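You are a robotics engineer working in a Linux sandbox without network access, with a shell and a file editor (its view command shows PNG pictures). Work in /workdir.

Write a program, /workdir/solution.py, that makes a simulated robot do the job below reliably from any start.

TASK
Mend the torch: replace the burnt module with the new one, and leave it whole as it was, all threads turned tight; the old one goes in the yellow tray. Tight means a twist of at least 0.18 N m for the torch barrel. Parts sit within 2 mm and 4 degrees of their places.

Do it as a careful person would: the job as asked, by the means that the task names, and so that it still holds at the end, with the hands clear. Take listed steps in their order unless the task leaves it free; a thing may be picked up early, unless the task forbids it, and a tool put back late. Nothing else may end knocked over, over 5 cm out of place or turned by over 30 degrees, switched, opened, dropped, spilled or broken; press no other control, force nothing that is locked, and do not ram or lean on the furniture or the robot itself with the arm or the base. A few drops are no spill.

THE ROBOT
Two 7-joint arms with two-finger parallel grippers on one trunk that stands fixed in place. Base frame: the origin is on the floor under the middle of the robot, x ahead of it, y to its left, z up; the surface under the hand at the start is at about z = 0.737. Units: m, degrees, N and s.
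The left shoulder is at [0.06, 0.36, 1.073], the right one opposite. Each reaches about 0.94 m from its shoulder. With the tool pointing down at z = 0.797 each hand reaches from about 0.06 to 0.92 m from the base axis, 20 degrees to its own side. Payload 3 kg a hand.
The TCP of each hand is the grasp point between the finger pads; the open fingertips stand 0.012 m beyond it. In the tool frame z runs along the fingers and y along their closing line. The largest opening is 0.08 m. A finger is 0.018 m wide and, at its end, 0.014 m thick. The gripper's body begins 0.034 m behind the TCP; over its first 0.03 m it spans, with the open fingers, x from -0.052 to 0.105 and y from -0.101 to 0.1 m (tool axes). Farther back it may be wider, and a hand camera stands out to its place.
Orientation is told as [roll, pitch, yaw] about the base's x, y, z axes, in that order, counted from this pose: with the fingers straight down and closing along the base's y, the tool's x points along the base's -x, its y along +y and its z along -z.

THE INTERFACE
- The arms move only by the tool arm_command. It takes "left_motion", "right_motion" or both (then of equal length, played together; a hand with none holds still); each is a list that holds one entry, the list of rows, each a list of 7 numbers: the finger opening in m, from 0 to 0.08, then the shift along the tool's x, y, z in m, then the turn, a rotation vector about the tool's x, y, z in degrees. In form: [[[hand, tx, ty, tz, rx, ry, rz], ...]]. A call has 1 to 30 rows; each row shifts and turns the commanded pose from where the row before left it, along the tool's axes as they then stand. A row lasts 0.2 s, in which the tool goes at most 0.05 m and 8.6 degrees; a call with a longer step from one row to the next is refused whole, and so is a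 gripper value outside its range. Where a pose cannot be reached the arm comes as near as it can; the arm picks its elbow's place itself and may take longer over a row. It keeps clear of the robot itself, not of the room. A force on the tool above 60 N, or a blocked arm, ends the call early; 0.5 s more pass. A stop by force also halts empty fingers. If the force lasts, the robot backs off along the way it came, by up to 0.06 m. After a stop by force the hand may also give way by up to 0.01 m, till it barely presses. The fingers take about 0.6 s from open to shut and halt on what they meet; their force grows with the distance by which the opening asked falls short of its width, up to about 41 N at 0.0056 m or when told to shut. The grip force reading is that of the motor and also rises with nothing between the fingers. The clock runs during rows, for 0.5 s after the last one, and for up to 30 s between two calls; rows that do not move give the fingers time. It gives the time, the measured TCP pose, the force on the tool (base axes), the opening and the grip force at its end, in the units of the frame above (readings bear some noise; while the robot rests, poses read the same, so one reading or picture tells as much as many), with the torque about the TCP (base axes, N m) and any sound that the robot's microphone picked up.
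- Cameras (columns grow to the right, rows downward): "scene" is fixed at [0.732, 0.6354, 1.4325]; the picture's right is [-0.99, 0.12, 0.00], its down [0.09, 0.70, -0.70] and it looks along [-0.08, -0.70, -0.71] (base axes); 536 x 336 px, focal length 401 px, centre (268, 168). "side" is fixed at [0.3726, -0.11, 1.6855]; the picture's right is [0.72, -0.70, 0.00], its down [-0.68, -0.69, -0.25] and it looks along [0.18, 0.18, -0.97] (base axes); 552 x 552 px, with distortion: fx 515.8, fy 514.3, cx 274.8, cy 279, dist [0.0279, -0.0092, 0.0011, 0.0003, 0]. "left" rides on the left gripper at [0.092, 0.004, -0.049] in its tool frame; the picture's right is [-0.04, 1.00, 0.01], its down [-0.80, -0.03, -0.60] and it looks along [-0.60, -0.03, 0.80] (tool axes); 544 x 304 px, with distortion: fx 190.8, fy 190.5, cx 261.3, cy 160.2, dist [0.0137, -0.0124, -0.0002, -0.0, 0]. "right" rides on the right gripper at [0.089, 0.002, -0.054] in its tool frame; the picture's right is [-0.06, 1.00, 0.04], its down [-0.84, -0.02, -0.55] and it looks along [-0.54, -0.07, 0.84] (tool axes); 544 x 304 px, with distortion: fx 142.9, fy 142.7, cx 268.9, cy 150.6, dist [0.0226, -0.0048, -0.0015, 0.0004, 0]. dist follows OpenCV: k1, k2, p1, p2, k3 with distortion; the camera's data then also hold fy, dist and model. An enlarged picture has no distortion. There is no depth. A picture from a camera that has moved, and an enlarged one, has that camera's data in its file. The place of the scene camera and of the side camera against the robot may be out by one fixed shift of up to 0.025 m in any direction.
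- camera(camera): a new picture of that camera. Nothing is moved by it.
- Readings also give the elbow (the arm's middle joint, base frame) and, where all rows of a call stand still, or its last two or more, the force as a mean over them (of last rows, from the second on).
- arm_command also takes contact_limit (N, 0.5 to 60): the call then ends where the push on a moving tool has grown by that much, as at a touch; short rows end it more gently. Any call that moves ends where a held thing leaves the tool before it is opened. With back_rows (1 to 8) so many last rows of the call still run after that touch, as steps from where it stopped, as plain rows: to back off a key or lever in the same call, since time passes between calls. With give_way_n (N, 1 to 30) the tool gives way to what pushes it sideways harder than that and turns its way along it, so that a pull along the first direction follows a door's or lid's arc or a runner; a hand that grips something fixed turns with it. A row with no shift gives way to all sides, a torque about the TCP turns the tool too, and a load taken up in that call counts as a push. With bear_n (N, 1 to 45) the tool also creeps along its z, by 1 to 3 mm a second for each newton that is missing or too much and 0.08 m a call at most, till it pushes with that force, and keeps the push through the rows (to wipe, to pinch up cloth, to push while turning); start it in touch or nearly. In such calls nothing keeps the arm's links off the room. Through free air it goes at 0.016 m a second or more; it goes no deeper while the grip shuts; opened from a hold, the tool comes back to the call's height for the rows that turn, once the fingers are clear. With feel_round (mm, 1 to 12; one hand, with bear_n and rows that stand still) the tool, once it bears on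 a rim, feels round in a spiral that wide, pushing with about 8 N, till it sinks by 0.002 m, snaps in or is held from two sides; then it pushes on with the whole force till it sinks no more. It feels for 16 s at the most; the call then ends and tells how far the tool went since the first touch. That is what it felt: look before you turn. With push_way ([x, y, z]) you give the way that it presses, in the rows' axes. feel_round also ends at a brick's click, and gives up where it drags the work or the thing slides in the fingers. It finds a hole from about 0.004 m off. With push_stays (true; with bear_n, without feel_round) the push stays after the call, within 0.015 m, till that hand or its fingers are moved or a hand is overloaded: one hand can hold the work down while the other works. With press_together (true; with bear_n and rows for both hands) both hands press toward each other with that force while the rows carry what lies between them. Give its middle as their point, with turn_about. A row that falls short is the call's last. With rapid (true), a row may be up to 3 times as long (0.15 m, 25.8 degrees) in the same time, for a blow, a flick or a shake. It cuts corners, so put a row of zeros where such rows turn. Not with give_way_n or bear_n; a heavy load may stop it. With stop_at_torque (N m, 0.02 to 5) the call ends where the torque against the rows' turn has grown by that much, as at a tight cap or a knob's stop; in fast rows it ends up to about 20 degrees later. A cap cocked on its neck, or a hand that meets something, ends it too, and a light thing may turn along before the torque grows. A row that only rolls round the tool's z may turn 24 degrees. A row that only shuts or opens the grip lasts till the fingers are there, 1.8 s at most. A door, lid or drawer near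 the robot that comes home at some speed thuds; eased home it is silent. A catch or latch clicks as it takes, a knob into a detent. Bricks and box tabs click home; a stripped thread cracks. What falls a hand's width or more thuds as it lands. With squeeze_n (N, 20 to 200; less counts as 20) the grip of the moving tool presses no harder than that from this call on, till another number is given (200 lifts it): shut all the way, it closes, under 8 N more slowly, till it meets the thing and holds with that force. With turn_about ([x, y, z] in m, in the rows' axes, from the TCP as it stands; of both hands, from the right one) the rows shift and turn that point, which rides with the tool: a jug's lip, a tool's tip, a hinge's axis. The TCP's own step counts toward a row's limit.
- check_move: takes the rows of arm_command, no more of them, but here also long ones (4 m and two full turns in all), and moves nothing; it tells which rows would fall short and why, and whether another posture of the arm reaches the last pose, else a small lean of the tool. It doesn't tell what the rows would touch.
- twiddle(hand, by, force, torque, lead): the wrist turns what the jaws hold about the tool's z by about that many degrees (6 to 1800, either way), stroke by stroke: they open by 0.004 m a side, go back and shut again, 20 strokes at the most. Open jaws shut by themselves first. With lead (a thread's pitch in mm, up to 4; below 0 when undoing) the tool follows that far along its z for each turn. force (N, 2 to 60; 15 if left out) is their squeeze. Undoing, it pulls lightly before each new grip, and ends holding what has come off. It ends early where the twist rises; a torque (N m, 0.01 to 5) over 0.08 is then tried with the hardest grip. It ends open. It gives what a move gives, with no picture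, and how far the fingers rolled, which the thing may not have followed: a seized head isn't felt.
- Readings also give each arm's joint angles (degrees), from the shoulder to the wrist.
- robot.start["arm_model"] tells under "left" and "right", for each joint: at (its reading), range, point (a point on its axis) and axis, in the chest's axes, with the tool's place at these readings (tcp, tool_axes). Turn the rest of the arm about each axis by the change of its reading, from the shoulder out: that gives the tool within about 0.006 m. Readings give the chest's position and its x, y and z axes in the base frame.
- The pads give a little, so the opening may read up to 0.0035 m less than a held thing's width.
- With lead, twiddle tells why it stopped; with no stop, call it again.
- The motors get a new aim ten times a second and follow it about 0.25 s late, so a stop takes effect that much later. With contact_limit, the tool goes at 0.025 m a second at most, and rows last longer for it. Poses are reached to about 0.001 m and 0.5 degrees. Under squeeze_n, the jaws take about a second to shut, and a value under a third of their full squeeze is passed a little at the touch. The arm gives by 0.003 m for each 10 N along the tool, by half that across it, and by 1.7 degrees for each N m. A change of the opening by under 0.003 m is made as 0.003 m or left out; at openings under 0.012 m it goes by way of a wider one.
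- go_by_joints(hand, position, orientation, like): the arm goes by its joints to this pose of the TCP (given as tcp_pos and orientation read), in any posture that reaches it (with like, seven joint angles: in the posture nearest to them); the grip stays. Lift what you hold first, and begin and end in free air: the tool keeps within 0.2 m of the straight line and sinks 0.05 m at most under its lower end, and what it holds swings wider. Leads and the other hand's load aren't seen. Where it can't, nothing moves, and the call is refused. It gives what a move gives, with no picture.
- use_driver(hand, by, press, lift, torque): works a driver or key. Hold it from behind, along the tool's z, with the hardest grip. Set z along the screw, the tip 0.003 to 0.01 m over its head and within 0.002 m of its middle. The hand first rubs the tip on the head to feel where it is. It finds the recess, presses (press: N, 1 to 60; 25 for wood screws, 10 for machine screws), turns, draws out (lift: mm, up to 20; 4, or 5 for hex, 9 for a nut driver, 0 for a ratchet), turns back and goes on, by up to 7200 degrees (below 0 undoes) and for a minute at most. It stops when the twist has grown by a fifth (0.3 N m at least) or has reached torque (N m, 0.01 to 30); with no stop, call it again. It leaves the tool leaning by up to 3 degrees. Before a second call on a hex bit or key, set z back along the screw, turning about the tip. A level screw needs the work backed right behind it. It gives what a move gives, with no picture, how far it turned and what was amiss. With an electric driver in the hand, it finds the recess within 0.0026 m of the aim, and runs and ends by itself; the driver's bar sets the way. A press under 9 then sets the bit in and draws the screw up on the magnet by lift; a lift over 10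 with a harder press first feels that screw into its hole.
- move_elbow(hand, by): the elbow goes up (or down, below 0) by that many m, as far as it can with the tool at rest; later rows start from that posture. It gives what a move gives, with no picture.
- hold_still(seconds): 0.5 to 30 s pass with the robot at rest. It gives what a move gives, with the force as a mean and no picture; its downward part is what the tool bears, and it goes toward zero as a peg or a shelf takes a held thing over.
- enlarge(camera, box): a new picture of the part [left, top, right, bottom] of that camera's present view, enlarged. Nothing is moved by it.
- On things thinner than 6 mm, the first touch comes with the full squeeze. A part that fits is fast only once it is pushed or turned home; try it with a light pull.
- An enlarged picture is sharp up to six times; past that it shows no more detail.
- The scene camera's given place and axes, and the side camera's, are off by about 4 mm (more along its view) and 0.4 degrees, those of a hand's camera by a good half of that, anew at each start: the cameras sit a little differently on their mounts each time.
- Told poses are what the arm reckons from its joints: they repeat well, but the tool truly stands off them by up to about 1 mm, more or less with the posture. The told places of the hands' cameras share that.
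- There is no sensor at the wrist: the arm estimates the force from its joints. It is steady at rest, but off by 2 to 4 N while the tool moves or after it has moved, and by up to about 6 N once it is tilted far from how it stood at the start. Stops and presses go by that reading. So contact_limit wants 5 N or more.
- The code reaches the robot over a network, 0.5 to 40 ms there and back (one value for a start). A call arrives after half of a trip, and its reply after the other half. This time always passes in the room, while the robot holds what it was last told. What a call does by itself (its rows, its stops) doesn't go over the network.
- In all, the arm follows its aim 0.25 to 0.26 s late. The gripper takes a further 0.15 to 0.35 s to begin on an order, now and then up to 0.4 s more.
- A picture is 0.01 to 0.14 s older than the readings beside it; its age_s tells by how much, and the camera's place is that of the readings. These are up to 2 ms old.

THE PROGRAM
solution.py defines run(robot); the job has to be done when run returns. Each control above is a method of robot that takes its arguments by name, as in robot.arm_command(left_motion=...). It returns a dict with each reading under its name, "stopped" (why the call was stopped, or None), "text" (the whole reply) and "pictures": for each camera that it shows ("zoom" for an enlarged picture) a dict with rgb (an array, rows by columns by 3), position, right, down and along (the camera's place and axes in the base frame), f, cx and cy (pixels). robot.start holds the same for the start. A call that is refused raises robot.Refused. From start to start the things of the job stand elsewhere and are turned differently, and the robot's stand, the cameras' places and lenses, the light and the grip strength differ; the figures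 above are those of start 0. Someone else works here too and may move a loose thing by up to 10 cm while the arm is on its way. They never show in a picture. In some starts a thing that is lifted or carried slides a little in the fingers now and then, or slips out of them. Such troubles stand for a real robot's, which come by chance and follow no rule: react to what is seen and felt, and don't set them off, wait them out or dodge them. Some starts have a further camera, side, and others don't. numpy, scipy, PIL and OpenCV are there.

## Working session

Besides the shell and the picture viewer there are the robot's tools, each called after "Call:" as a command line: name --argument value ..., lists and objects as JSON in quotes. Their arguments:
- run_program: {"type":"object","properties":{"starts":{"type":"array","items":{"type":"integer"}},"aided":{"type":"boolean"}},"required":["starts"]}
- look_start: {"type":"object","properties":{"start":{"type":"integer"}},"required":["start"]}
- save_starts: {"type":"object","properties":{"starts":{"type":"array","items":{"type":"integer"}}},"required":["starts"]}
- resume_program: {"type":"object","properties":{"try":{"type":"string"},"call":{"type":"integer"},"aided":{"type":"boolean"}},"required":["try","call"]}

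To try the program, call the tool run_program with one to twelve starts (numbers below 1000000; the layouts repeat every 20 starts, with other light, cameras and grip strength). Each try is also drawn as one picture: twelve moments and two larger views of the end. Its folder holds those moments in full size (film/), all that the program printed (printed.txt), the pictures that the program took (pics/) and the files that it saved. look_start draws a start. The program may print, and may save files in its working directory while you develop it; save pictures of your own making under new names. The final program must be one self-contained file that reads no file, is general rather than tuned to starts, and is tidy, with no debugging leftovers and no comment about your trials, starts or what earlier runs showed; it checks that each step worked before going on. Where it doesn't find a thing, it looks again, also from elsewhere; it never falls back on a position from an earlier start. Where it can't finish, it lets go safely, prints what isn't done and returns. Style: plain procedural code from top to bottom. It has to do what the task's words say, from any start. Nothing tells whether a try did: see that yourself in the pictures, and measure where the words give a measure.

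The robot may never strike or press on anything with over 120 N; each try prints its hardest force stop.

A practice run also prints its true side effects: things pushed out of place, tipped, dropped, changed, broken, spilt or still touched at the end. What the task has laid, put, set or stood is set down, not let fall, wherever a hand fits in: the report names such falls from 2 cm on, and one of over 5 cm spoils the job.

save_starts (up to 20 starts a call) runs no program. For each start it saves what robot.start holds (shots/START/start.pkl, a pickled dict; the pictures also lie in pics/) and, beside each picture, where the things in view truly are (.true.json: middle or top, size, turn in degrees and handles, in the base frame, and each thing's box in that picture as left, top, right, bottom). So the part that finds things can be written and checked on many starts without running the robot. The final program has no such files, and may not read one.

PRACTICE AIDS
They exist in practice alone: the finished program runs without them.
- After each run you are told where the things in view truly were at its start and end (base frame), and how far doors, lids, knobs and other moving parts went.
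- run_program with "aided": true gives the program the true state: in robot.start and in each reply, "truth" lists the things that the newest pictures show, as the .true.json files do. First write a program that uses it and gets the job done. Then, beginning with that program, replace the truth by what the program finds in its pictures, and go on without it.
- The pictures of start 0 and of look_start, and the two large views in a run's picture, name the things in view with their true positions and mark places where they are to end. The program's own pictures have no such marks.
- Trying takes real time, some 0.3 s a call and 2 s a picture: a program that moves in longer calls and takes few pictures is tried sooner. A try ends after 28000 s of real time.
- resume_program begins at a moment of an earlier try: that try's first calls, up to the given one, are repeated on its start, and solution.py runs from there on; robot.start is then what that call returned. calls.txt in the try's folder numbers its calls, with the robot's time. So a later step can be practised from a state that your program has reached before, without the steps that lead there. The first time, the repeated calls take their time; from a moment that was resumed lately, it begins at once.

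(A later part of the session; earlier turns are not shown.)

```bash
cd /workdir; ls; ls dev; wc -l dev/final.py; cat dev/build.sh; sed -n 1,400p dev/final.py
```

```text
dev
pics
runs
shots
solution.py
start0
aided.py
build.sh
cal.pkl
cal2.pkl
ctx.sh
data.py
edlib.py
final.py
final_v1.py
final_v2.py
final_v3.py
final_v4.py
final_v5.py
fits.pkl
harness.py
learn.py
lib0.py
lib2.py
m.png
m1.png
m2.png
m_1_15_0.png
m_2_15_0.png
m_2_1_0.png
m_2_25_0.png
m_scene.png
m_side.png
maps.py
mont.py
overlay.py
p_elb.py
p_feel.py
p_marg.py
p_stuck.py
p_tip.py
p_tip2.py
p_tip3.py
pv.py
resume.py
seed.py
showmap.py
sumlog.sh
t1.py
t2.py
t3.py
t4.py
t5.py
t6.py
t7.py
t8.py
t9.py
t_flip.py
t_grip.py
t_grip2.py
t_hold.py
t_lens.py
t_map.py
t_map2.py
t_rim.py
t_rings.py
t_single.py
t_tray.py
truth.py
v.py
vis.py
1124 dev/final.py
#!/bin/bash
# build.sh [extra python appended]   -> development build with logging;   build.sh clean -> the deliverable
cd /workdir
if [ "$1" = clean ]; then cp dev/final.py solution.py; else cat dev/final.py dev/harness.py > solution.py; echo "$1" >> solution.py; fi
python3 -c "import ast;ast.parse(open('solution.py').read())" && wc -l dev/final.py
"""Mends the torch with the left arm, guided by the camera on that hand.

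Lengths are in m and angles in degrees unless stated. A pose is [x, y, z, roll, pitch, yaw].
A step that goes wrong raises RuntimeError; run() then looks round and goes on from what it finds.
"""
import cv2
import numpy as np
from scipy import ndimage
from scipy.optimize import least_squares
from scipy.spatial.transform import Rotation

UP = np.array([0.0, 0.0, 1.0])
RISE = np.array([0.0, 0.0, 1.0, 0.0, 0.0, 0.0])
ROUGH_TABLE = 0.737
WORK_YAW = -20
YAWS = np.arange(-160, 21, 20)
PITCH_RANGE = (-20, 50)
TWIST = 0.35
SURE = 0.5

CELL = 0.005
CORNER = np.array([0.1, -0.5])
GRID = CORNER + CELL * np.stack(np.meshgrid(np.arange(170), np.arange(220), indexing="ij"), -1)
LEVELS = CELL * np.arange(56)

# The parts are solids of revolution, given in mm from their middles, before scaling.
# "home" is the middle's height over the seat's floor, "hold" that of the TCP over the middle.
# A ring is (radius, height, where it shows, what it shows): it shows on the side "s", from
# the top "t" or from the foot "f", as an edge or as a colour.
# A wall is (radius, lower height, upper height), a dome (radius, height).
SHAPES = {
    "barrel": dict(radius=28.0, foot=-30.7, top=30.7, home=28.6, hold=15, walls=[(28.0, -29, 29)], rings=[
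        (28.0, -30.7, "sf", "edge"), (24.0, -30.7, "f", "edge"), (28.0, 21.3, "s", "edge"),
        (28.0, 29.65, "s", "edge"), (27.0, 30.7, "st", "edge"), (17.95, 30.7, "t", "edge"),
        (28.0, -20, "s", "dark"), (28.0, 5, "s", "dark"), (26.0, -30.7, "f", "dark"),
        (28.0, 25, "s", "copper"), (22.5, 30.7, "t", "copper")]),
    "lens": dict(radius=21.0, foot=-9.3, top=9.0, home=51.0, hold=9, walls=[(21.1, -2, 2)], rings=[
        (21.0, -3.8, "sf", "edge"), (21.1, 3.8, "st", "edge"), (17.5, -3.8, "tf", "edge"),
        (17.5, -8.6, "tf", "edge"), (21.0, 0, "s", "green")]),
    "optics": dict(radius=21.0, foot=-14.2, top=26.0, home=33.0, hold=2, walls=[(21.1, -13, 20)], rings=[
        (21.0, -14.2, "sf", "edge"), (21.0, 14.2, "s", "edge"), (21.1, 21.8, "st", "edge"),
        (21.0, -7, "s", "grey"), (21.0, 7, "s", "grey"), (21.0, 18, "s", "green")]),
    "reflector": dict(radius=21.0, foot=-14.2, top=14.2, home=33.0, hold=5, walls=[(21.1, -13, 13)], rings=[
        (21.0, -14.2, "sf", "edge"), (21.0, 14.2, "st", "edge"), (18.0, 14.2, "t", "edge"),
        (16.0, -14.2, "f", "edge"), (21.0, -7, "s", "grey"), (21.0, 7, "s", "grey")]),
    "new module": dict(radius=14.5, foot=-14.1, top=14.0, home=14.1, hold=9, walls=[(14.6, -12, 8)], rings=[
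        (14.5, -13.2, "sf", "edge"), (14.55, 8.8, "s", "edge"), (13.5, 9.85, "st", "edge"),
        (11.55, 10.0, "t", "edge"), (8.0, 10.0, "t", "plain"), (1.2, 12.0, "t", "yellow"),
        (14.5, 4.7, "s", "edge"), (2.0, -14.1, "f", "pale")], dome=(4.1, 9.7)),
    "burnt module": dict(radius=14.5, foot=-14.1, top=14.0, home=14.1, hold=9, walls=[(14.6, -12, 8)], rings=[
        (14.5, -13.2, "sf", "edge"), (14.5, 4.7, "s", "edge"), (14.55, 8.8, "st", "edge"),
        (14.5, -8, "s", "dark"), (14.5, 3, "s", "dark"), (9.0, 9.9, "t", "dark"), (9.0, -14.1, "f", "dark")]),
    "seat": dict(radius=23.0, foot=0.0, top=7.6, home=0.0, walls=[], rings=[
        (3.0, 0.15, "t", "edge"), (15.25, 6.15, "t", "edge"), (22.3, 7.6, "t", "edge"),
        (1.0, 0.15, "t", "yellow"), (19.0, 7.6, "t", "dark")]),
}
COLOURS = ["dark", "copper", "green", "grey", "pale", "plain", "yellow"]

# What is known of the robot and the room, and the last seen pose of each part that is not held.
# "optics" stands for the reflector with the lens sitting on it.
W = {}
PARTS = {}


# ---------------------------------------------------------------- fitting parts to pictures

def unit(v):
    return v / (np.linalg.norm(v, axis=-1, keepdims=True) + 1e-12)


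def turn(vector):
    return cv2.Rodrigues(np.asarray(vector, float))[0]


def frame(view, error=None):
    """The camera's place and its axes as rows, with the mount's error taken out."""
    error = W["mount_error"] if error is None else error
    axes = np.array([view["right"], view["down"], view["along"]])
    return view["position"] + error[:3] @ axes, turn(error[3:]) @ axes


def project(view, points, error=None):
    eye, axes = frame(view, error)
    d = (points - eye) @ axes.T
    return d[..., :2] / np.maximum(d[..., 2:], 0.01) * view["f"] + [view["cx"], view["cy"]]


def outline(kind, axis, sight, scale, gap):
    """Points of a part that show from the end of `sight`, about `gap` mm apart.

    Gives their offsets from the part's middle, the edge's way at each, and what each shows."""
    shape = SHAPES[kind]
    sight = sight * 1000 / scale
    height = sight @ axis
    e1 = unit(sight - height * axis + 1e-6)
    e2 = np.cross(axis, e1)
    out, far = sight @ e1, np.linalg.norm(sight)
    points, ways, shows = [], [], []
    for r, h, where, what in shape["rings"]:
        a = np.linspace(0, 2 * np.pi, max(6, int(6.3 * r / gap / (1 if what == "edge" else 2))), endpoint=False)
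        end = ("t" in where and height - h > 0.15 * far) or ("f" in where and h - height > 0.15 * far)
        a = a[end | (("s" in where) & (out * np.cos(a) - r > 0.12 * far))][:, None]
        points.append(r * (np.cos(a) * e1 + np.sin(a) * e2) + h * axis)
        ways.append(np.cos(a) * e2 - np.sin(a) * e1)
        shows += [what] * len(a)
    for r, low, high in shape["walls"]:
        if out > 1.3 * r:
            h = np.linspace(low, high, 1 + int((high - low) * out / far / gap))[:, None]
            for sign in (-1, 1):
                points.append(r * (r / out * e1 + sign * np.sqrt(1 - (r / out) ** 2) * e2) + h * axis)
                ways.append(np.tile(axis, (len(h), 1)))
                shows += ["edge"] * len(h)
    if "dome" in shape and height > shape["top"]:
        r, h = shape["dome"]
        e3 = np.cross(unit(sight - h * axis), e2)
        a = np.linspace(0.15, np.pi - 0.15, 7)[:, None]
        points.append(r * (np.cos(a) * e2 + np.sin(a) * e3) + h * axis)
        ways.append(np.cos(a) * e3 - np.sin(a) * e2)
        shows += ["edge"] * len(a)
    return np.vstack(points) * scale / 1000, np.vstack(ways), np.array(shows)


def nearest_edges(view, uv, along, reach):
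    """For each point, the offset in pixels across its edge to the best edge in the picture, and its strength."""
    if "smooth" not in view:
        view["smooth"] = cv2.GaussianBlur(np.sqrt(view["rgb"].astype(np.float32) + 20) * 24, (0, 0), 0.8)
    across = along[:, ::-1] * [1, -1]
    steps = np.arange(-np.ceil(reach) - 2, np.ceil(reach) + 2.1, 0.5)
    grid = (uv[:, None] + steps[:, None] * across[:, None]).astype(np.float32)
    line = sum(cv2.remap(view["smooth"], grid + np.float32(k * along[:, None]), None, cv2.INTER_LINEAR,
                         borderMode=cv2.BORDER_REPLICATE) for k in (-3, -1.5, 0, 1.5, 3)) / 5
    slope = np.linalg.norm(line[:, 2:] - line[:, :-2], axis=2)
    before, here, after = slope[:, :-2], slope[:, 1:-1], slope[:, 2:]
    steps = steps[2:-2]
    merit = here / (here + 20) * np.exp(-0.5 * (steps / reach) ** 2) * ((here >= before) & (here > after))
    at = (np.arange(len(uv)), merit.argmax(1))
    shift = 0.25 * (after[at] - before[at]) / np.maximum(2 * here[at] - before[at] - after[at], 1e-6)
    inside = np.all((uv > 3) & (uv < np.array(view["rgb"].shape[1::-1]) - 4), axis=1)
    return across, steps[at[1]] + np.clip(shift, -0.25, 0.25), here[at] * (merit[at] > 0), inside


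def refine(kind, views, centre, axis, loose):
    """Fits a part's edges to the pictures. `loose` tells how far its x, y, z (m) and lean (rad) may be off.

    The unknowns are its shift, its two leans, and how far the camera aims to a side."""
    sigma = np.array([*loose, loose[3], 0.001])
    e1 = unit(np.cross(axis, [0.36, 0.48, 0.8]))
    leans = np.array([e1, np.cross(axis, e1)])
    x = np.zeros(6)
    for reach in (1.5, 1.5, 1.0, 1.0, 0.7, 0.5, 0.4):
        middle, up = centre + x[:3], turn(x[3:5] @ leans) @ axis
        found = []
        for view in views:
            sight = frame(view)[0] - middle
            px = view["f"] / np.linalg.norm(sight) / 1000
            offsets, ways, shows = outline(kind, up, sight, W["scale"], 1.5)
            offsets, ways = offsets[shows == "edge"], ways[shows == "edge"]
            uv = project(view, middle + offsets)
            moves = [(project(view, middle + offsets + 1e-5 * way) - uv) / 1e-5
                     for way in (ways, *np.eye(3), *np.cross(leans[:, None], offsets))]
            moves.append(np.full(uv.shape, [view["f"], 0]))
            uv += x[5] * moves[-1]
            across, shift, strength, inside = nearest_edges(view, uv, unit(moves[0]), max(1.0, reach * px))
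            slopes = np.sum(moves[1:] * across, axis=2).T / px * sigma
            found.append((slopes, -shift / px, inside * strength ** 2 / (strength ** 2 + 9), inside))
        slopes, miss, trust, inside = map(np.concatenate, zip(*found))
        step = np.zeros(6)
        for _ in range(4):
            weight = 4 * trust / (1 + ((miss + slopes @ step) / (0.6 * reach)) ** 2) ** 2
            step = -np.linalg.solve(slopes.T * weight @ slopes + np.eye(6), slopes.T * weight @ miss + x / sigma)
        x += step * sigma
    agree = np.exp(-0.5 * ((miss + slopes @ step) / (0.7 * reach)) ** 2)
    middle, up = centre + x[:3], turn(x[3:5] @ leans) @ axis
    colours = np.mean([likeness(kind, view, middle[None], up, 0.001)[1] for view in views])
    return dict(kind=kind, centre=middle, axis=up, support=colours * np.mean(trust * agree) / max(inside.mean(), 0.5))


def ramp(value, low, high):
    return np.clip((value - low) / (high - low), 0, 1)


def colour_maps(rgb):
    r, g, b = np.moveaxis(rgb.astype(np.float32) + 1, -1, 0)
    bright = np.maximum(np.maximum(r, g), b)
    rich = 1 - np.minimum(np.minimum(r, g), b) / bright
    return dict(dark=ramp(bright, 150, 95),
                copper=np.maximum(ramp(b / r, 0.8, 0.62) * ramp(g / r, 1.1, 0.98), ramp(r, 225, 245)),
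                green=ramp(r / g, 0.88, 0.68) * ramp(b / g, 1.03, 0.9),
                grey=ramp(rich, 0.35, 0.2) * ramp(bright, 45, 70),
                pale=ramp(rich, 0.4, 0.25) * ramp(bright, 55, 85),
                plain=ramp(rich, 0.6, 0.45),
                yellow=ramp(b / g, 0.7, 0.45) * ramp(g / r, 0.55, 0.68) * ramp(g / r, 1.2, 1.08) * ramp(g - b, 20, 40))


def evidence(view, shrink):
    """Maps of the shrunk picture: eight of its edges, by their direction, then those of COLOURS."""
    if shrink not in view:
        rgb = cv2.resize(view["rgb"], None, fx=1 / shrink, fy=1 / shrink, interpolation=cv2.INTER_AREA)
        tone = cv2.GaussianBlur(np.sqrt(rgb.astype(np.float32) + 20) * 24, (0, 0), 0.6)
        du, dv = cv2.Scharr(tone, -1, 1, 0) / 32, cv2.Scharr(tone, -1, 0, 1) / 32
        total = np.sum(du ** 2 + dv ** 2, axis=2)
        maps = []
        for a in np.arange(8) * np.pi / 8:
            along = np.sum((du * float(np.cos(a)) + dv * float(np.sin(a))) ** 2, axis=2)
            edge = np.maximum(total - 6 * along, 0)
            edge = edge / (edge + 25)
            maps.append(0.7 * cv2.dilate(edge, None) + 0.3 * edge)
        colours = colour_maps(rgb)
        view[shrink] = np.pad(np.array(maps + [colours[name] for name in COLOURS]), ((0, 0), (1, 1), (1, 1)))
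    return view[shrink]


def likeness(kind, view, centres, axis, step):
    """How well the picture's edges and its colours agree with the part at these nearby centres, from 0 to 1."""
    eye, axes = frame(view)
    middle = centres.mean(0)
    px = view["f"] / np.linalg.norm(eye - middle)
    shrink = max(1, round(px * step * 0.8) / 2)
    maps = evidence(view, shrink)
    offsets, ways, shows = outline(kind, axis, eye - middle, W["scale"], SHAPES[kind]["radius"] / 5)
    along = project(view, middle + offsets + 1e-4 * ways) - project(view, middle + offsets)
    layer = np.rint(np.arctan2(along[:, 1], along[:, 0]) * 8 / np.pi).astype(int) % 8
    for k, name in enumerate(COLOURS):
        layer[shows == name] = 8 + k
    x, y, z = np.float32(axes @ (centres - eye).T)[:, :, None] + np.float32(axes @ offsets.T)[:, None]
    zoom = view["f"] / shrink / np.maximum(z, 0.01)
    u = np.clip(x * zoom + (view["cx"] + 0.5) / shrink + 1, 0, maps.shape[2] - 1).astype(int)
    v = np.clip(y * zoom + (view["cy"] + 0.5) / shrink + 1, 0, maps.shape[1] - 1).astype(int)
    value, inside = maps[layer, v, u], (u % (maps.shape[2] - 1) > 0) & (v % (maps.shape[1] - 1) > 0)
    colours = np.ones(len(centres))
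    for k in np.unique(layer[layer >= 8]):
        colours *= 0.3 + 0.7 * ramp(np.where(inside, value, 0.6)[:, layer == k].mean(1), 0, 0.6)
    return value[:, layer < 8].mean(1) / np.maximum(inside[:, layer < 8].mean(1), 0.5), colours


def sweep(kind, views, centres, axes, step, count, spacing=0.02):
    """The `count` most likely, well parted poses among all pairs of these centres and axes."""
    tiles = np.unique(np.floor((centres - centres.min(0)) / 0.05), axis=0, return_inverse=True)[1].ravel()
    scores = np.zeros((len(views), len(centres), len(axes)), np.float32)
    for tile in range(tiles.max() + 1):
        members = np.flatnonzero(tiles == tile)
        for k, view in enumerate(views):
            uv = project(view, centres[members])
            if np.any(np.all((uv > 0) & (uv < view["rgb"].shape[1::-1]), axis=1)):
                for j, axis in enumerate(axes):
                    scores[k, members, j] = np.multiply(*likeness(kind, view, centres[members], axis, step))
    score = np.sort(scores, axis=0)[-3:].mean(0)
    poses = []
    while len(poses) < count and score.max() > 0:
        i, j = np.unravel_index(score.argmax(), score.shape)
        poses.append((centres[i], axes[j], score[i, j]))
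        near = np.linalg.norm(centres - centres[i], axis=1) < spacing
        score[np.ix_(near, np.array(axes) @ axes[j] > 0.95)] = 0
    return poses


def lattice(centre, spans, step):
    steps = [np.arange(-int(span / step), int(span / step) + 1) * step for span in spans]
    return centre + np.stack(np.meshgrid(*steps, indexing="ij"), -1).reshape(-1, 3)


def measure(kind, views, centres, axes, loose, step=0.0015):
    """The part's best fitting pose in close pictures, with its support from 0 to 1."""
    fits = [dict(kind=kind, centre=centres.mean(0), axis=axes[0], support=0.0)]
    for centre, axis, _ in sweep(kind, views, centres, axes, step, 5 + len(axes) // 10, 2.5 * step):
        fits.append(refine(kind, views, centre, axis, loose))
    return max(fits, key=lambda fit: fit["support"])


def better(fit, rival, margin):
    return rival if rival["support"] > fit["support"] + margin else fit


def calibrate(sightings):
    """Finds the parts' scale and the error of the camera's mount from looks at the standing barrel.

    A sighting is a view with the barrel's unscaled place and its axis in the camera's axes."""
    def misses(x):
        rows = [x[4:7] / 0.0025, x[7:] / 0.003, [(x[3] - 1) / 0.06]]
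        for view, place, axis in sightings:
            eye, axes = frame(view, x[4:])
            far = np.linalg.norm(place)
            miss = axes @ (x[:3] - eye) - x[3] * place
            depth = miss @ place / far
            rows += [(miss - depth * place / far) / 0.0004, [depth / (0.0004 + 0.01 * far ** 2)],
                     (axis @ axes)[:2] / (0.04 * far)]
        return np.concatenate(rows)

    view, place, _ = sightings[0]
    eye, axes = frame(view)
    x = least_squares(misses, [*(eye + place @ axes), 1, *np.zeros(6)], loss="soft_l1", x_scale=0.01).x
    W.update(scale=x[3], mount_error=x[4:])
    return x[:3]


def sighting(view, fit):
    eye, axes = frame(view)
    return view, axes @ (fit["centre"] - eye) / W["scale"], axes @ fit["axis"]


def size(kind, what):
    return SHAPES[kind][what] * W["scale"] / 1000


def extent(part, way):
    """How far the part reaches from its middle along this way."""
    kind, along = part["kind"], np.clip(part["axis"] @ way, -1, 1)
    return size(kind, "radius") * np.sqrt(1 - along ** 2) + max(size(kind, "top") * along, size(kind, "foot") * along)


def at_home(kind):
    return dict(kind=kind, centre=W["seat"] + size(kind, "home") * UP, axis=UP)


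# ---------------------------------------------------------------- mapping the table

def apart(points, place):
    """The level distance between points and a place."""
    return np.linalg.norm(points[..., :2] - place[:2], axis=-1)


def sample(view, image, height):
    """The image's values over the grid, on a level plane this high above the table."""
    points = np.dstack([GRID, np.full(GRID.shape[:2], W["table"] + height)])
    return cv2.remap(np.float32(image), np.float32(project(view, points)), None, cv2.INTER_NEAREST, borderValue=np.nan)


def bare_table(view):
    """The pixels in broad patches that are smooth and of the table's colour."""
    tone = np.log(cv2.GaussianBlur(np.float32(view["rgb"]), (0, 0), 0.8) + 10)
    light = tone.mean(2)
    detail = np.abs(light - cv2.GaussianBlur(light, (0, 0), 2.0))
    traits = [light, tone[..., 0] - tone[..., 1], tone[..., 2] - tone[..., 1], detail]
    around = np.all(np.abs(GRID - W["seat"][:2] + [0.05, 0]) < [0.1, 0.25], axis=2)
    usual = [np.nanmedian(sample(view, trait, 0)[around]) for trait in traits]
    bare = ((np.abs(traits[0] - usual[0] + 0.15) < 0.45) & (np.abs(traits[1] - usual[1]) < 0.1)
            & (np.abs(traits[2] - usual[2] + 0.03) < 0.15) & (detail < 0.008 + 3.5 * usual[3]))
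    labels, _ = ndimage.label(~bare, np.ones((3, 3)))
    bare = np.uint8(bare | (np.bincount(labels.ravel())[labels] < 8))
    bare = cv2.morphologyEx(bare, cv2.MORPH_OPEN, cv2.getStructuringElement(cv2.MORPH_ELLIPSE, (15, 15)))
    return cv2.erode(bare, np.ones((5, 5), np.uint8))


def carve(views):
    """How high things may stand on each cell: space is free where a view sees bare table through it.

    Above free space only that counts which hides bare table, as the rim or the lid of a glass does."""
    masks = [bare_table(view) for view in views]
    seen = np.array([sample(view, mask, 0) for view, mask in zip(views, masks)])
    labels, _ = ndimage.label(np.sum(seen == 1, axis=0) > 0.5 * np.sum(seen == 0, axis=0))
    areas = np.bincount(labels.ravel())[labels] * (labels > 0)
    W["bare"] = areas > 0.15 * areas.max()
    if not W["bare"].any():
        raise RuntimeError("the table was not made out")
    corners = np.float32([[0, 0], [0, 1], [1, 0], [1, 1]]) * 0.05 + W["seat"][:2]
    for k, view in enumerate(views):
        uv = project(view, np.c_[corners, np.full(4, W["table"])])
        warp = cv2.getPerspectiveTransform(np.float32((corners - CORNER)[:, ::-1] / CELL), np.float32(uv))
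        maybe_bare, surely_bare = (cv2.warpPerspective(change(np.uint8(W["bare"]), None), warp, masks[k].shape[::-1])
                                   for change in (cv2.dilate, cv2.erode))
        masks[k] = np.where(masks[k], maybe_bare, -1.0 * surely_bare)
    taken = ~W["bare"]
    heights = np.zeros(GRID.shape[:2])
    for level in LEVELS:
        seen = np.array([sample(view, mask, level) for view, mask in zip(views, masks)])
        taken = ~np.any(seen == 1, axis=0) & (taken | (np.any(seen == -1, axis=0) & (level < 0.14)))
        heights[taken] = level + CELL
    top = cv2.fillConvexPoly(np.zeros(heights.shape), cv2.convexHull(cv2.findNonZero(np.uint8(W["bare"]))), 1)
    heights[(top.cumsum(0) == 0) & top.any(0)] = 0
    return heights


def beyond_rim(offsets, yaw):
    """How far points at these offsets from the tray's middle lie outside its rim."""
    turned = offsets @ turn(np.radians(yaw) * UP)[:2, :2]
    return np.max(np.abs(turned) - [0.04, 0.055], axis=-1)


def find_tray(views, cells=True):
    """The middle and the yaw of the best yellow oblong on these cells, or None.

    Its rim counts most, since its floor may gleam. The torch's block may be yellow too."""
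    seen = np.array([sample(view, 2 * colour_maps(view["rgb"])["yellow"] - 1, 0.012) for view in views])
    yellow = np.nansum(seen, axis=0) / np.maximum(np.isfinite(seen).sum(0), 1) * (apart(GRID, W["seat"]) > 0.072)
    fits = []
    for yaw in range(-120, 60, 6):
        beyond = beyond_rim(GRID[:41, :41] - GRID[20, 20], yaw)
        inside = ramp(beyond, 0, -0.008) * np.where(beyond > -0.01, 1, 0.1)
        outside = ramp(beyond, 0, 0.008) * (beyond < 0.02)
        score = cells * cv2.filter2D(yellow, -1, (inside / inside.sum() - outside / outside.sum()) / 2)
        fits.append((score.max(), yaw, score.argmax()))
    score, yaw, cell = max(fits)
    return dict(centre=GRID.reshape(-1, 2)[cell], yaw=yaw, support=score) if score > 0.42 else None


def ground(skip=None):
    """The heights over the table of all that stands on it."""
    beyond = beyond_rim(GRID - W["tray"]["centre"], W["tray"]["yaw"])
    layers = [W["heights"], 0.055 * (apart(GRID, W["seat"]) < 0.04), 0.024 * (np.abs(beyond) < 0.004)]
    for kind, part in PARTS.items():
```

```bash
cd /workdir; sed -n 400,780p dev/final.py
```

```text
    for kind, part in PARTS.items():
        if kind != skip:
            radius = max(size(kind, "radius"), extent(part, unit(part["axis"] * [1, 1, 0])))
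            layers.append((part["centre"][2] + extent(part, UP) - W["table"]) * (apart(GRID, part["centre"]) < radius))
    return np.max(layers, axis=0)


def look_up(table, points):
    """The values of a map, of the grid or of the space above it, at these points."""
    cells = (points - [*CORNER, W["table"]])[..., :table.ndim] / CELL
    return ndimage.map_coordinates(table, np.moveaxis(cells, -1, 0), order=1, mode="nearest")


# ---------------------------------------------------------------- moving

def tool_axes(poses):
    return Rotation.from_euler("xyz", poses[..., 3:], degrees=True).as_matrix() * [-1, 1, -1]


def pose(hand="left"):
    """The hand's pose, its yaw counted on as the wrist has turned."""
    roll, pitch, yaw = W["reading"][hand + "_orientation"]
    least = W["reading"][hand + "_joint angles"][-1] - 225
    return np.array([*W["reading"][hand + "_tcp_pos"], roll, pitch, least + (yaw - least) % 360])


def rows_through(goals, step, swing=8, hand="left"):
    rows, here = [], pose(hand)
    for goal in goals:
        count = 1 + int(max(np.linalg.norm((goal - here)[:3]) / step, np.linalg.norm((goal - here)[3:]) / swing))
        axes = tool_axes(np.linspace(here, goal, count + 1))
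        for before, after in zip(axes, axes[1:]):
            turning = np.degrees(Rotation.from_matrix(before.T @ after).as_rotvec())
            rows.append([W["opening"], *((goal - here)[:3] @ before / count), *turning])
        here = np.array(goal)
    return np.array(rows).tolist()


def command(rows, hand="left", **options):
    """Runs rows, and tells whether they ended at a touch that was asked for."""
    W["reading"] = W["robot"].arm_command(**{hand + "_motion": [rows]}, **options)
    stop = W["reading"]["stopped"]
    if stop and "asked" not in stop and "it sank" not in stop:
        raise RuntimeError(stop)
    return bool(stop)


def move(goals, step=0.03, hand="left", **options):
    """Goes straight from pose to pose, and tells whether a touch ended that."""
    rows = rows_through(goals, step, hand=hand)
    if any(command(rows[k:k + 30], hand, **options) for k in range(0, len(rows), 30)):
        return True
    if np.linalg.norm((pose(hand) - goals[-1])[:3]) > 0.01:
        raise RuntimeError("the arm fell short of its goal")
    return False


def settle(goal):
    for _ in range(3):
        if np.linalg.norm((pose() - goal) / [0.0004, 0.0004, 0.001, 1, 1, 3]) > 1:
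            move([goal], 0.003)


def grip(opening, **options):
    W["opening"] = float(min(opening, 0.08))
    command([[W["opening"], 0, 0, 0, 0, 0, 0]], **options)


def rise(height, hand="left"):
    """Takes the hand straight up to this height over the table, if it is lower."""
    move([pose(hand) + max(0, W["table"] + height - pose(hand)[2]) * RISE], hand=hand)


def lift_elbow():
    """Brings the elbow back up if it has swung out to a side."""
    aside = unit(np.cross(pose()[:3] - W["shoulder"], UP))
    if abs((W["reading"]["left_elbow"] - W["shoulder"]) @ aside) > 0.12:
        W["reading"] = W["robot"].move_elbow(hand="left", by=0.3)


def reachable(goal):
    return "every row is in reach" in W["robot"].check_move(left_motion=[rows_through([goal], 0.2, 60)])["text"]


def hand_points(poses, opening):
    """Points under the pieces of the hand, as poses by pieces by points.

    A piece spans from one (x, z) to another, and from one y to another on both sides. The first two are
    the camera's line of sight, then come fingers, body, wrist, camera and what is held."""
    pieces = [((0.05, -0.02), (0.065, -0.02), 0, 0.008), ((0.03, -0.003), (0.045, -0.003), 0, 0.012),
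              ((-0.009, 0.012), (0.009, 0.012), opening / 2, opening / 2 + 0.014),
              ((-0.01, -0.015), (0.01, -0.015), opening / 2, opening / 2 + 0.027),
              ((-0.025, -0.034), (0.025, -0.034), 0, 0.103), ((-0.056, -0.044), (-0.056, -0.2), 0, 0.03),
              ((0.07, -0.04), (0.115, -0.04), 0, 0.02)]
    points = [[(x, side * y, z) for x, z in np.linspace(a, b, 5) for y in np.linspace(y0, y1, 6) for side in (-1, 1)]
              for a, b, y0, y1 in pieces]
    if W["held"]:
        depth = W["held"]["centre"][2] + extent(W["held"], UP)
        radius = size(W["held"]["kind"], "radius")
        points.append([(radius * np.cos(a), radius * np.sin(a), depth) for a in np.radians(range(0, 360, 6))])
    return poses[:, None, None, :3] + np.einsum("nij,gpj->ngpi", tool_axes(poses), points)


def best_pose(poses, merits, kind):
    """The pose in reach that best joins its merit with room for the hand, opened for this part."""
    taken = LEVELS + CELL / 2 < ground(kind)[..., None]
    room = CELL * (ndimage.distance_transform_edt(~taken) - ndimage.distance_transform_edt(taken))
    gaps = look_up(room, hand_points(poses, 2 * size(kind, "radius") + 0.02)).min(2)
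    crowding = np.logaddexp(0, (0.005 - gaps) / 0.007)
    for k in np.argsort(0.3 * np.minimum(crowding[:, :2], 1).sum(1) + 2 * crowding[:, 2:].sum(1) - merits)[:60]:
        if reachable(poses[k]) and reachable(poses[k] + 0.1 * RISE):
            return poses[k]
    raise RuntimeError(f"no pose for the {kind} is in reach")


def travel(goal):
    """Goes over all that stands in the way, and ends as low over the goal as is clear."""
    here = pose()
    path = np.linspace(here, goal, 2 + int(max(apart(here, goal) / 0.02, np.abs(goal - here)[3:].max() / 7)))
    tops = W["table"] + np.maximum(ndimage.maximum_filter(ground(), 5), 0.01 if W["held"] else 0.07)
    points = hand_points(path, max(W["opening"], W["reading"]["left_grip_width"]))
    least = path[:, 2] + np.max(look_up(tops, points) + 0.015 - points[..., 2], axis=(1, 2))
    least[[0, -1]] = np.maximum(least, path[:, 2])[[0, -1]]
    arch = np.minimum(np.maximum.accumulate(least), np.maximum.accumulate(least[::-1])[::-1])
    path[:, 2] = ndimage.maximum_filter1d(arch, 3) if W["held"] else arch.max()
    if path[0, 2] > here[2] + 0.002:
        move(path[:1], 0.008 if W["held"] else 0.03)
    move([*path[1:], path[-1] + (least[-1] - path[-1, 2]) * RISE])
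    lift_elbow()


# ---------------------------------------------------------------- looking

def picture(target=None, radius=0.05):
    """An undistorted picture of the space round a target or, with none, of all ahead of the fingers."""
    camera, here = W["camera"], pose()
    if target is None:
        middle, half = [camera["cx"], camera["cy"] - 0.2 * camera["f"]], 0.5 * camera["f"]
    else:
        local = (target - here[:3]) @ tool_axes(here)
        middle, half = project(camera, local), radius * camera["f"] / np.linalg.norm(local - camera["position"])
    whole = np.array(camera["rgb"].shape[1::-1])
    half = whole * np.clip(half / whole[1], 1 / 12, 1 / 2)
    middle = np.clip(middle, half, whole - half)
    box = [int(round(edge)) for edge in (*(middle - half), *(middle + half))]
    return dict(W["robot"].enlarge(camera="left", box=box)["pictures"]["zoom"])


def overlook(x, y, height, pitch, yaw):
    """Takes the hand high over this place, or as near to it as the arm goes."""
    goal = np.array([x, y, W["table"] + height, 0, pitch, yaw])
    for _ in range(12):
        if reachable(goal):
            move([goal], 0.045)
            return lift_elbow()
        goal[:2] += 0.03 * unit(np.array([0.45, 0.25]) - goal[:2])


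def glance(part):
    """Finds a part's place near the given one from where the hand is."""
    view = picture(part["centre"], size(part["kind"], "radius") + 0.03)
    centres = lattice(part["centre"], [0.012, 0.012, 0.002], 0.0015)
    return measure(part["kind"], [view], centres, [part["axis"]], [0.01, 0.01, 0.001, 0.02])


def examine(part):
    """Finds a part's pose near the given one from three sides."""
    kind, views = part["kind"], []
    for yaw in (-145, -60, 25)[::1 if pose()[5] < -60 else -1]:
        overhead = np.array([*part["centre"], 0, 0, yaw]) + 0.07 * RISE
        while apart(overhead, W["shoulder"]) > 0.75:
            overhead[:2] += 0.01 * unit(W["shoulder"][:2] - overhead[:2])
        travel(overhead)
        views.append(picture(part["centre"], size(kind, "radius") + 0.03))
    loose = [0.01, 0.01, 0.01, 0.002 if kind == "seat" else 0.2]
    fit = measure(kind, views, lattice(part["centre"], [0.016, 0.016, 0.01], 0.002), [part["axis"]], loose, 0.002)
    if kind == "seat":
        return fit
    if fit["support"] < 1.2 * SURE:
        heights, step = np.linspace(1, -1, 300), size(kind, "radius") / 7
        around = np.sqrt(1 - heights ** 2) * np.exp(2.4j * np.arange(300))
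        centres = lattice(part["centre"], [0.018, 0.018, 0.016], step)
        fit = better(fit, measure(kind, views, centres, np.c_[around.real, around.imag, heights], loose, step), 0.03)
    flipped = measure(kind, views, lattice(fit["centre"], [0.006] * 3, 0.0015), [-fit["axis"]], loose)
    return better(fit, flipped, 0.03 * fit["axis"][2])


def find_torch():
    """Searches the table for the standing barrel, and gives its middle and a sighting of it."""
    rise(0.34)
    views = []
    for stands in ([(0.66, 0.24), (0.5, 0.12), (0.5, -0.1), (0.62, 0.0)], [(0.4, -0.25), (0.35, 0.05), (0.45, 0.4)]):
        for x, y in stands:
            overlook(x, y, 0.34, 20, -5)
            views.append(picture())
        centres = lattice(np.array([0.55, 0.05, W["table"] + 0.075]), [0.3, 0.45, 0.022], 0.005)
        for centre, _, _ in sweep("barrel", views, centres, [UP], 0.005, 3):
            overlook(centre[0] - 0.06, centre[1], 0.3, 0, 0)
            view = picture(centre, 0.06)
            fit = measure("barrel", [view], lattice(centre, [0.016] * 3, 0.002), [UP], [0.03, 0.03, 0.03, 0.02], 0.002)
            if fit["support"] > SURE:
                return centre, sighting(view, fit)
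    raise RuntimeError("the torch was not found")


def gauge_torch():
    """Looks at the barrel from far and near, which gives the scale, the camera's error and the heights."""
    centre, first = find_torch()
    sightings = [first]
    for dx, dy, dz, pitch, yaw in ((-0.06, -0.1, 0.22, 0, 45), (0, 0.12, 0.22, 0, -80), (0, 0, 0.1, 25, -20),
                                   (0, 0, 0.07, 0, 35), (0, 0, 0.07, 0, -45), (0, 0, 0.07, 0, -125)):
        overlook(centre[0] + dx, centre[1] + dy, centre[2] + dz - W["table"], pitch, yaw)
        view = picture(centre + 0.005 * UP, 0.052)
        fit = measure("barrel", [view], lattice(centre, [0.012] * 3, 0.002), [UP], [0.03, 0.03, 0.03, 0.02], 0.002)
        if fit["support"] > SURE:
            sightings.append(sighting(view, fit))
            centre = calibrate(sightings)
    if len(sightings) < 5:
        raise RuntimeError("the torch could not be measured")
    W["seat"] = centre - size("barrel", "home") * UP
    W["table"] = W["seat"][2] - 0.0065 - 0.039 * W["scale"]
    PARTS.update({kind: at_home(kind) for kind in ("barrel", "optics", "burnt module")})


def buried(centres):
    """Whether a part with its middle here would be inside the case or its block."""
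    return (apart(centres, W["seat"]) < 0.03) & (centres[..., 2] < W["seat"][2] + 0.008)


def likely_poses(kind, views):
    """Yields poses that the views suggest for a part: standing ones first, then fallen, then perched."""
    step = 0.004 if kind == "barrel" else 0.0025
    places = lattice(np.array([*W["seat"][:2], W["table"]]) - [0.05, 0.07, 0], [0.22, 0.42, 0], step)
    places = places[look_up(np.float32(W["bare"]), places) < 0.5]
    for other in PARTS.values():
        places = places[apart(places, other["centre"]) > size(other["kind"], "radius")]
    standing = [places - size(kind, "foot") * UP,
                lattice(at_home(kind)["centre"] + 0.015 * UP, [0.005, 0.005, 0.02], step)]
    if kind == "lens":
        standing.append(places + 0.035 * UP)
    lying = [turn(a * UP)[0] for a in np.radians(range(0, 360, 24))]
    perched = lattice(W["seat"] + 0.02 * UP, [0.065, 0.075, 0.045], 0.004)
    for centres, axes in ((np.vstack(standing), [UP]), (places + size(kind, "radius") * UP, [*lying, -UP]),
                          (perched, [UP, *lying, -UP])):
        for centre, axis, score in sweep(kind, views, centres[~buried(centres)], axes, step, 4):
            if score > 0.3:
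                yield dict(kind=kind, centre=centre, axis=axis)


def locate(kind, guesses):
    """Examines poses that a part may have till it is found, and tells whether it was.

    Optics that lean do not count as one part, since the lens may sit cocked on the reflector."""
    tried = []
    for guess in guesses:
        if all(np.linalg.norm(guess["centre"] - centre) > 0.015 for centre in tried):
            tried.append(guess["centre"])
            fit = examine(guess)
            if fit["support"] > SURE and not buried(fit["centre"]) and (kind != "optics" or fit["axis"][2] > 0.996):
                PARTS[kind] = fit
                return True
    return False


def on_axis(part):
    return apart(part["centre"], W["seat"]) < 0.008 and part["axis"][2] > 0.98


def survey():
    """Maps the table and finds the tray. Gives the views that were taken for it."""
    rise(0.31)
    views = []
    for dx, dy, pitch, yaw in ((0.03, 0.02, 5, -130), (0.03, 0.24, 5, -115), (-0.14, 0.26, 10, -70),
                               (-0.16, 0.08, 15, -5), (-0.12, -0.06, 5, -90), (-0.16, -0.2, 15, -10),
                               (-0.1, -0.32, 10, 40), (0.04, -0.16, 20, 50), (0.04, 0.04, 15, 55)):
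        overlook(W["seat"][0] + dx, W["seat"][1] + dy, 0.31, pitch, yaw)
        views.append(picture())
    W["tray"] = find_tray(views)
    if not W["tray"]:
        raise RuntimeError("the tray was not found")
    heights, from_torch = carve(views), apart(GRID, W["seat"])
    heights[beyond_rim(GRID - W["tray"]["centre"], W["tray"]["yaw"]) < 0.02] = 0
    W["heights"] = np.where(from_torch < 0.14, np.minimum(heights, 0.12), heights)
    return views


def look_round():
    """Finds every part that is not fitted under another, and gives the first that is missing, or None."""
    views, before = survey(), dict(PARTS)
    W["fitted"].update({kind: part for kind, part in before.items() if on_axis(part)})
    PARTS.clear()
    for kind, part in before.items():
        if not on_axis(part):
            locate(kind, [part])
    for kind in ("barrel", "optics", "lens", "reflector", "new module", "burnt module"):
        rivals = {"optics": {"lens", "reflector"}, "lens": {"optics"}, "reflector": {"optics"}}.get(kind, set())
        if PARTS.keys() & {kind, *rivals}:
            continue
        if kind in W["fitted"] and any(on_axis(part) for part in PARTS.values()):
            PARTS[kind] = W["fitted"][kind]
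        elif not locate(kind, likely_poses(kind, views)) and kind != "optics":
            return kind
    W["fitted"].clear()
    return None


def trim_map():
    """Takes out of the map what the torch and the found parts hid from view."""
    from_torch = apart(GRID, W["seat"])
    W["heights"] = np.minimum(W["heights"], np.where(from_torch < 0.14, np.maximum(0.022, 1.5 * from_torch - 0.1), 1))
    for kind, part in PARTS.items():
        W["heights"][(apart(GRID, part["centre"]) < size(kind, "radius") + 0.025) & (from_torch > 0.075)] = 0


# ---------------------------------------------------------------- handling parts

def lean(axis):
    """The pitch at which the hand holds upright a part that has this axis in the tool's axes."""
    return np.degrees(np.arctan2(axis[..., 0], -axis[..., 2]))


def grip_pose(part):
    """The pose in which to take a part: across its axis, and so that it can be set down as upright as may be."""
    kind, axis = part["kind"], part["axis"]
    if abs(axis[2]) > 0.985:
        yaws = np.arange(-195, 36, 5)
    else:
        yaws = np.degrees(np.arctan2(axis[1], axis[0])) % 180 + np.array([-360, -180, 0])
    poses = np.array([[*part["centre"], 0, pitch, yaw] for yaw in yaws[(yaws > -215) & (yaws < 70)]
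                      for pitch in ([0] if axis[2] > 0.985 else [-20, 0, 25, 50])])
    axes = tool_axes(poses)
    hold = np.minimum(SHAPES[kind]["hold"] / 1000, 0.004 + 0.012 * (axes[:, :, 2] @ axis) ** 8)
    poses[:, :3] -= hold[:, None] * axes[:, :, 2]
    poses[:, 2] = np.maximum(poses[:, 2], W["table"] + 0.0155)
    leans = lean(axis @ axes)
    merits = -np.abs(leans - np.clip(leans, *PITCH_RANGE)) / 40 - np.abs(poses[:, 4]) / 100
    for failed in W["failed_grips"]:
        merits -= np.exp(-np.sum(((poses - failed) / [0.02, 0.02, 0.02, 40, 40, 40]) ** 2, axis=1))
    return best_pose(poses, merits - np.abs(poses[:, 5] - WORK_YAW) / 1000, kind)


def reach_for(kind, goal):
    """Brings the open fingers round a part, checking from above that it is still there.

    A last look from close by corrects the pose, unless something hides the part."""
    W["opening"] = min(0.08, 2 * size(kind, "radius") + 0.022)
    offset = goal - [*PARTS[kind]["centre"], 0, 0, 0]
    travel(goal)
    fit = glance(PARTS[kind])
    if fit["support"] < 0.6 * SURE:
        raise RuntimeError(f"the {kind} is not where it was")
    goal = offset + [*fit["centre"], 0, 0, 0]
    move([goal + (pose()[2] - goal[2]) * RISE, goal], 0.005, contact_limit=8)
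    if np.linalg.norm((pose() - goal)[:3]) > 0.004:
        raise RuntimeError(f"the fingers did not get round the {kind}")
    close = glance(fit)
    PARTS[kind] = close if close["support"] > 0.7 * fit["support"] else fit
    goal = offset + [*PARTS[kind]["centre"], 0, 0, 0]
    settle(goal)
    return goal


def in_tool(part):
    here = pose()
    return dict(part, centre=(part["centre"] - here[:3]) @ tool_axes(here), axis=part["axis"] @ tool_axes(here))


def carried(where):
    """The held part's pose with the hand at this pose."""
    axes, held = tool_axes(where), W["held"]
    return dict(held, centre=where[:3] + axes @ held["centre"], axis=axes @ held["axis"])


def shut_on(kind):
    grip(0, squeeze_n=200 if kind == "barrel" else 25)
    if abs(W["reading"]["left_grip_width"] + 0.001 - 2 * size(kind, "radius")) > 0.003:
        raise RuntimeError(f"the fingers did not shut on the {kind}")


def check_hold():
    """Measures how the held part sits in the fingers, since it may have slid."""
```

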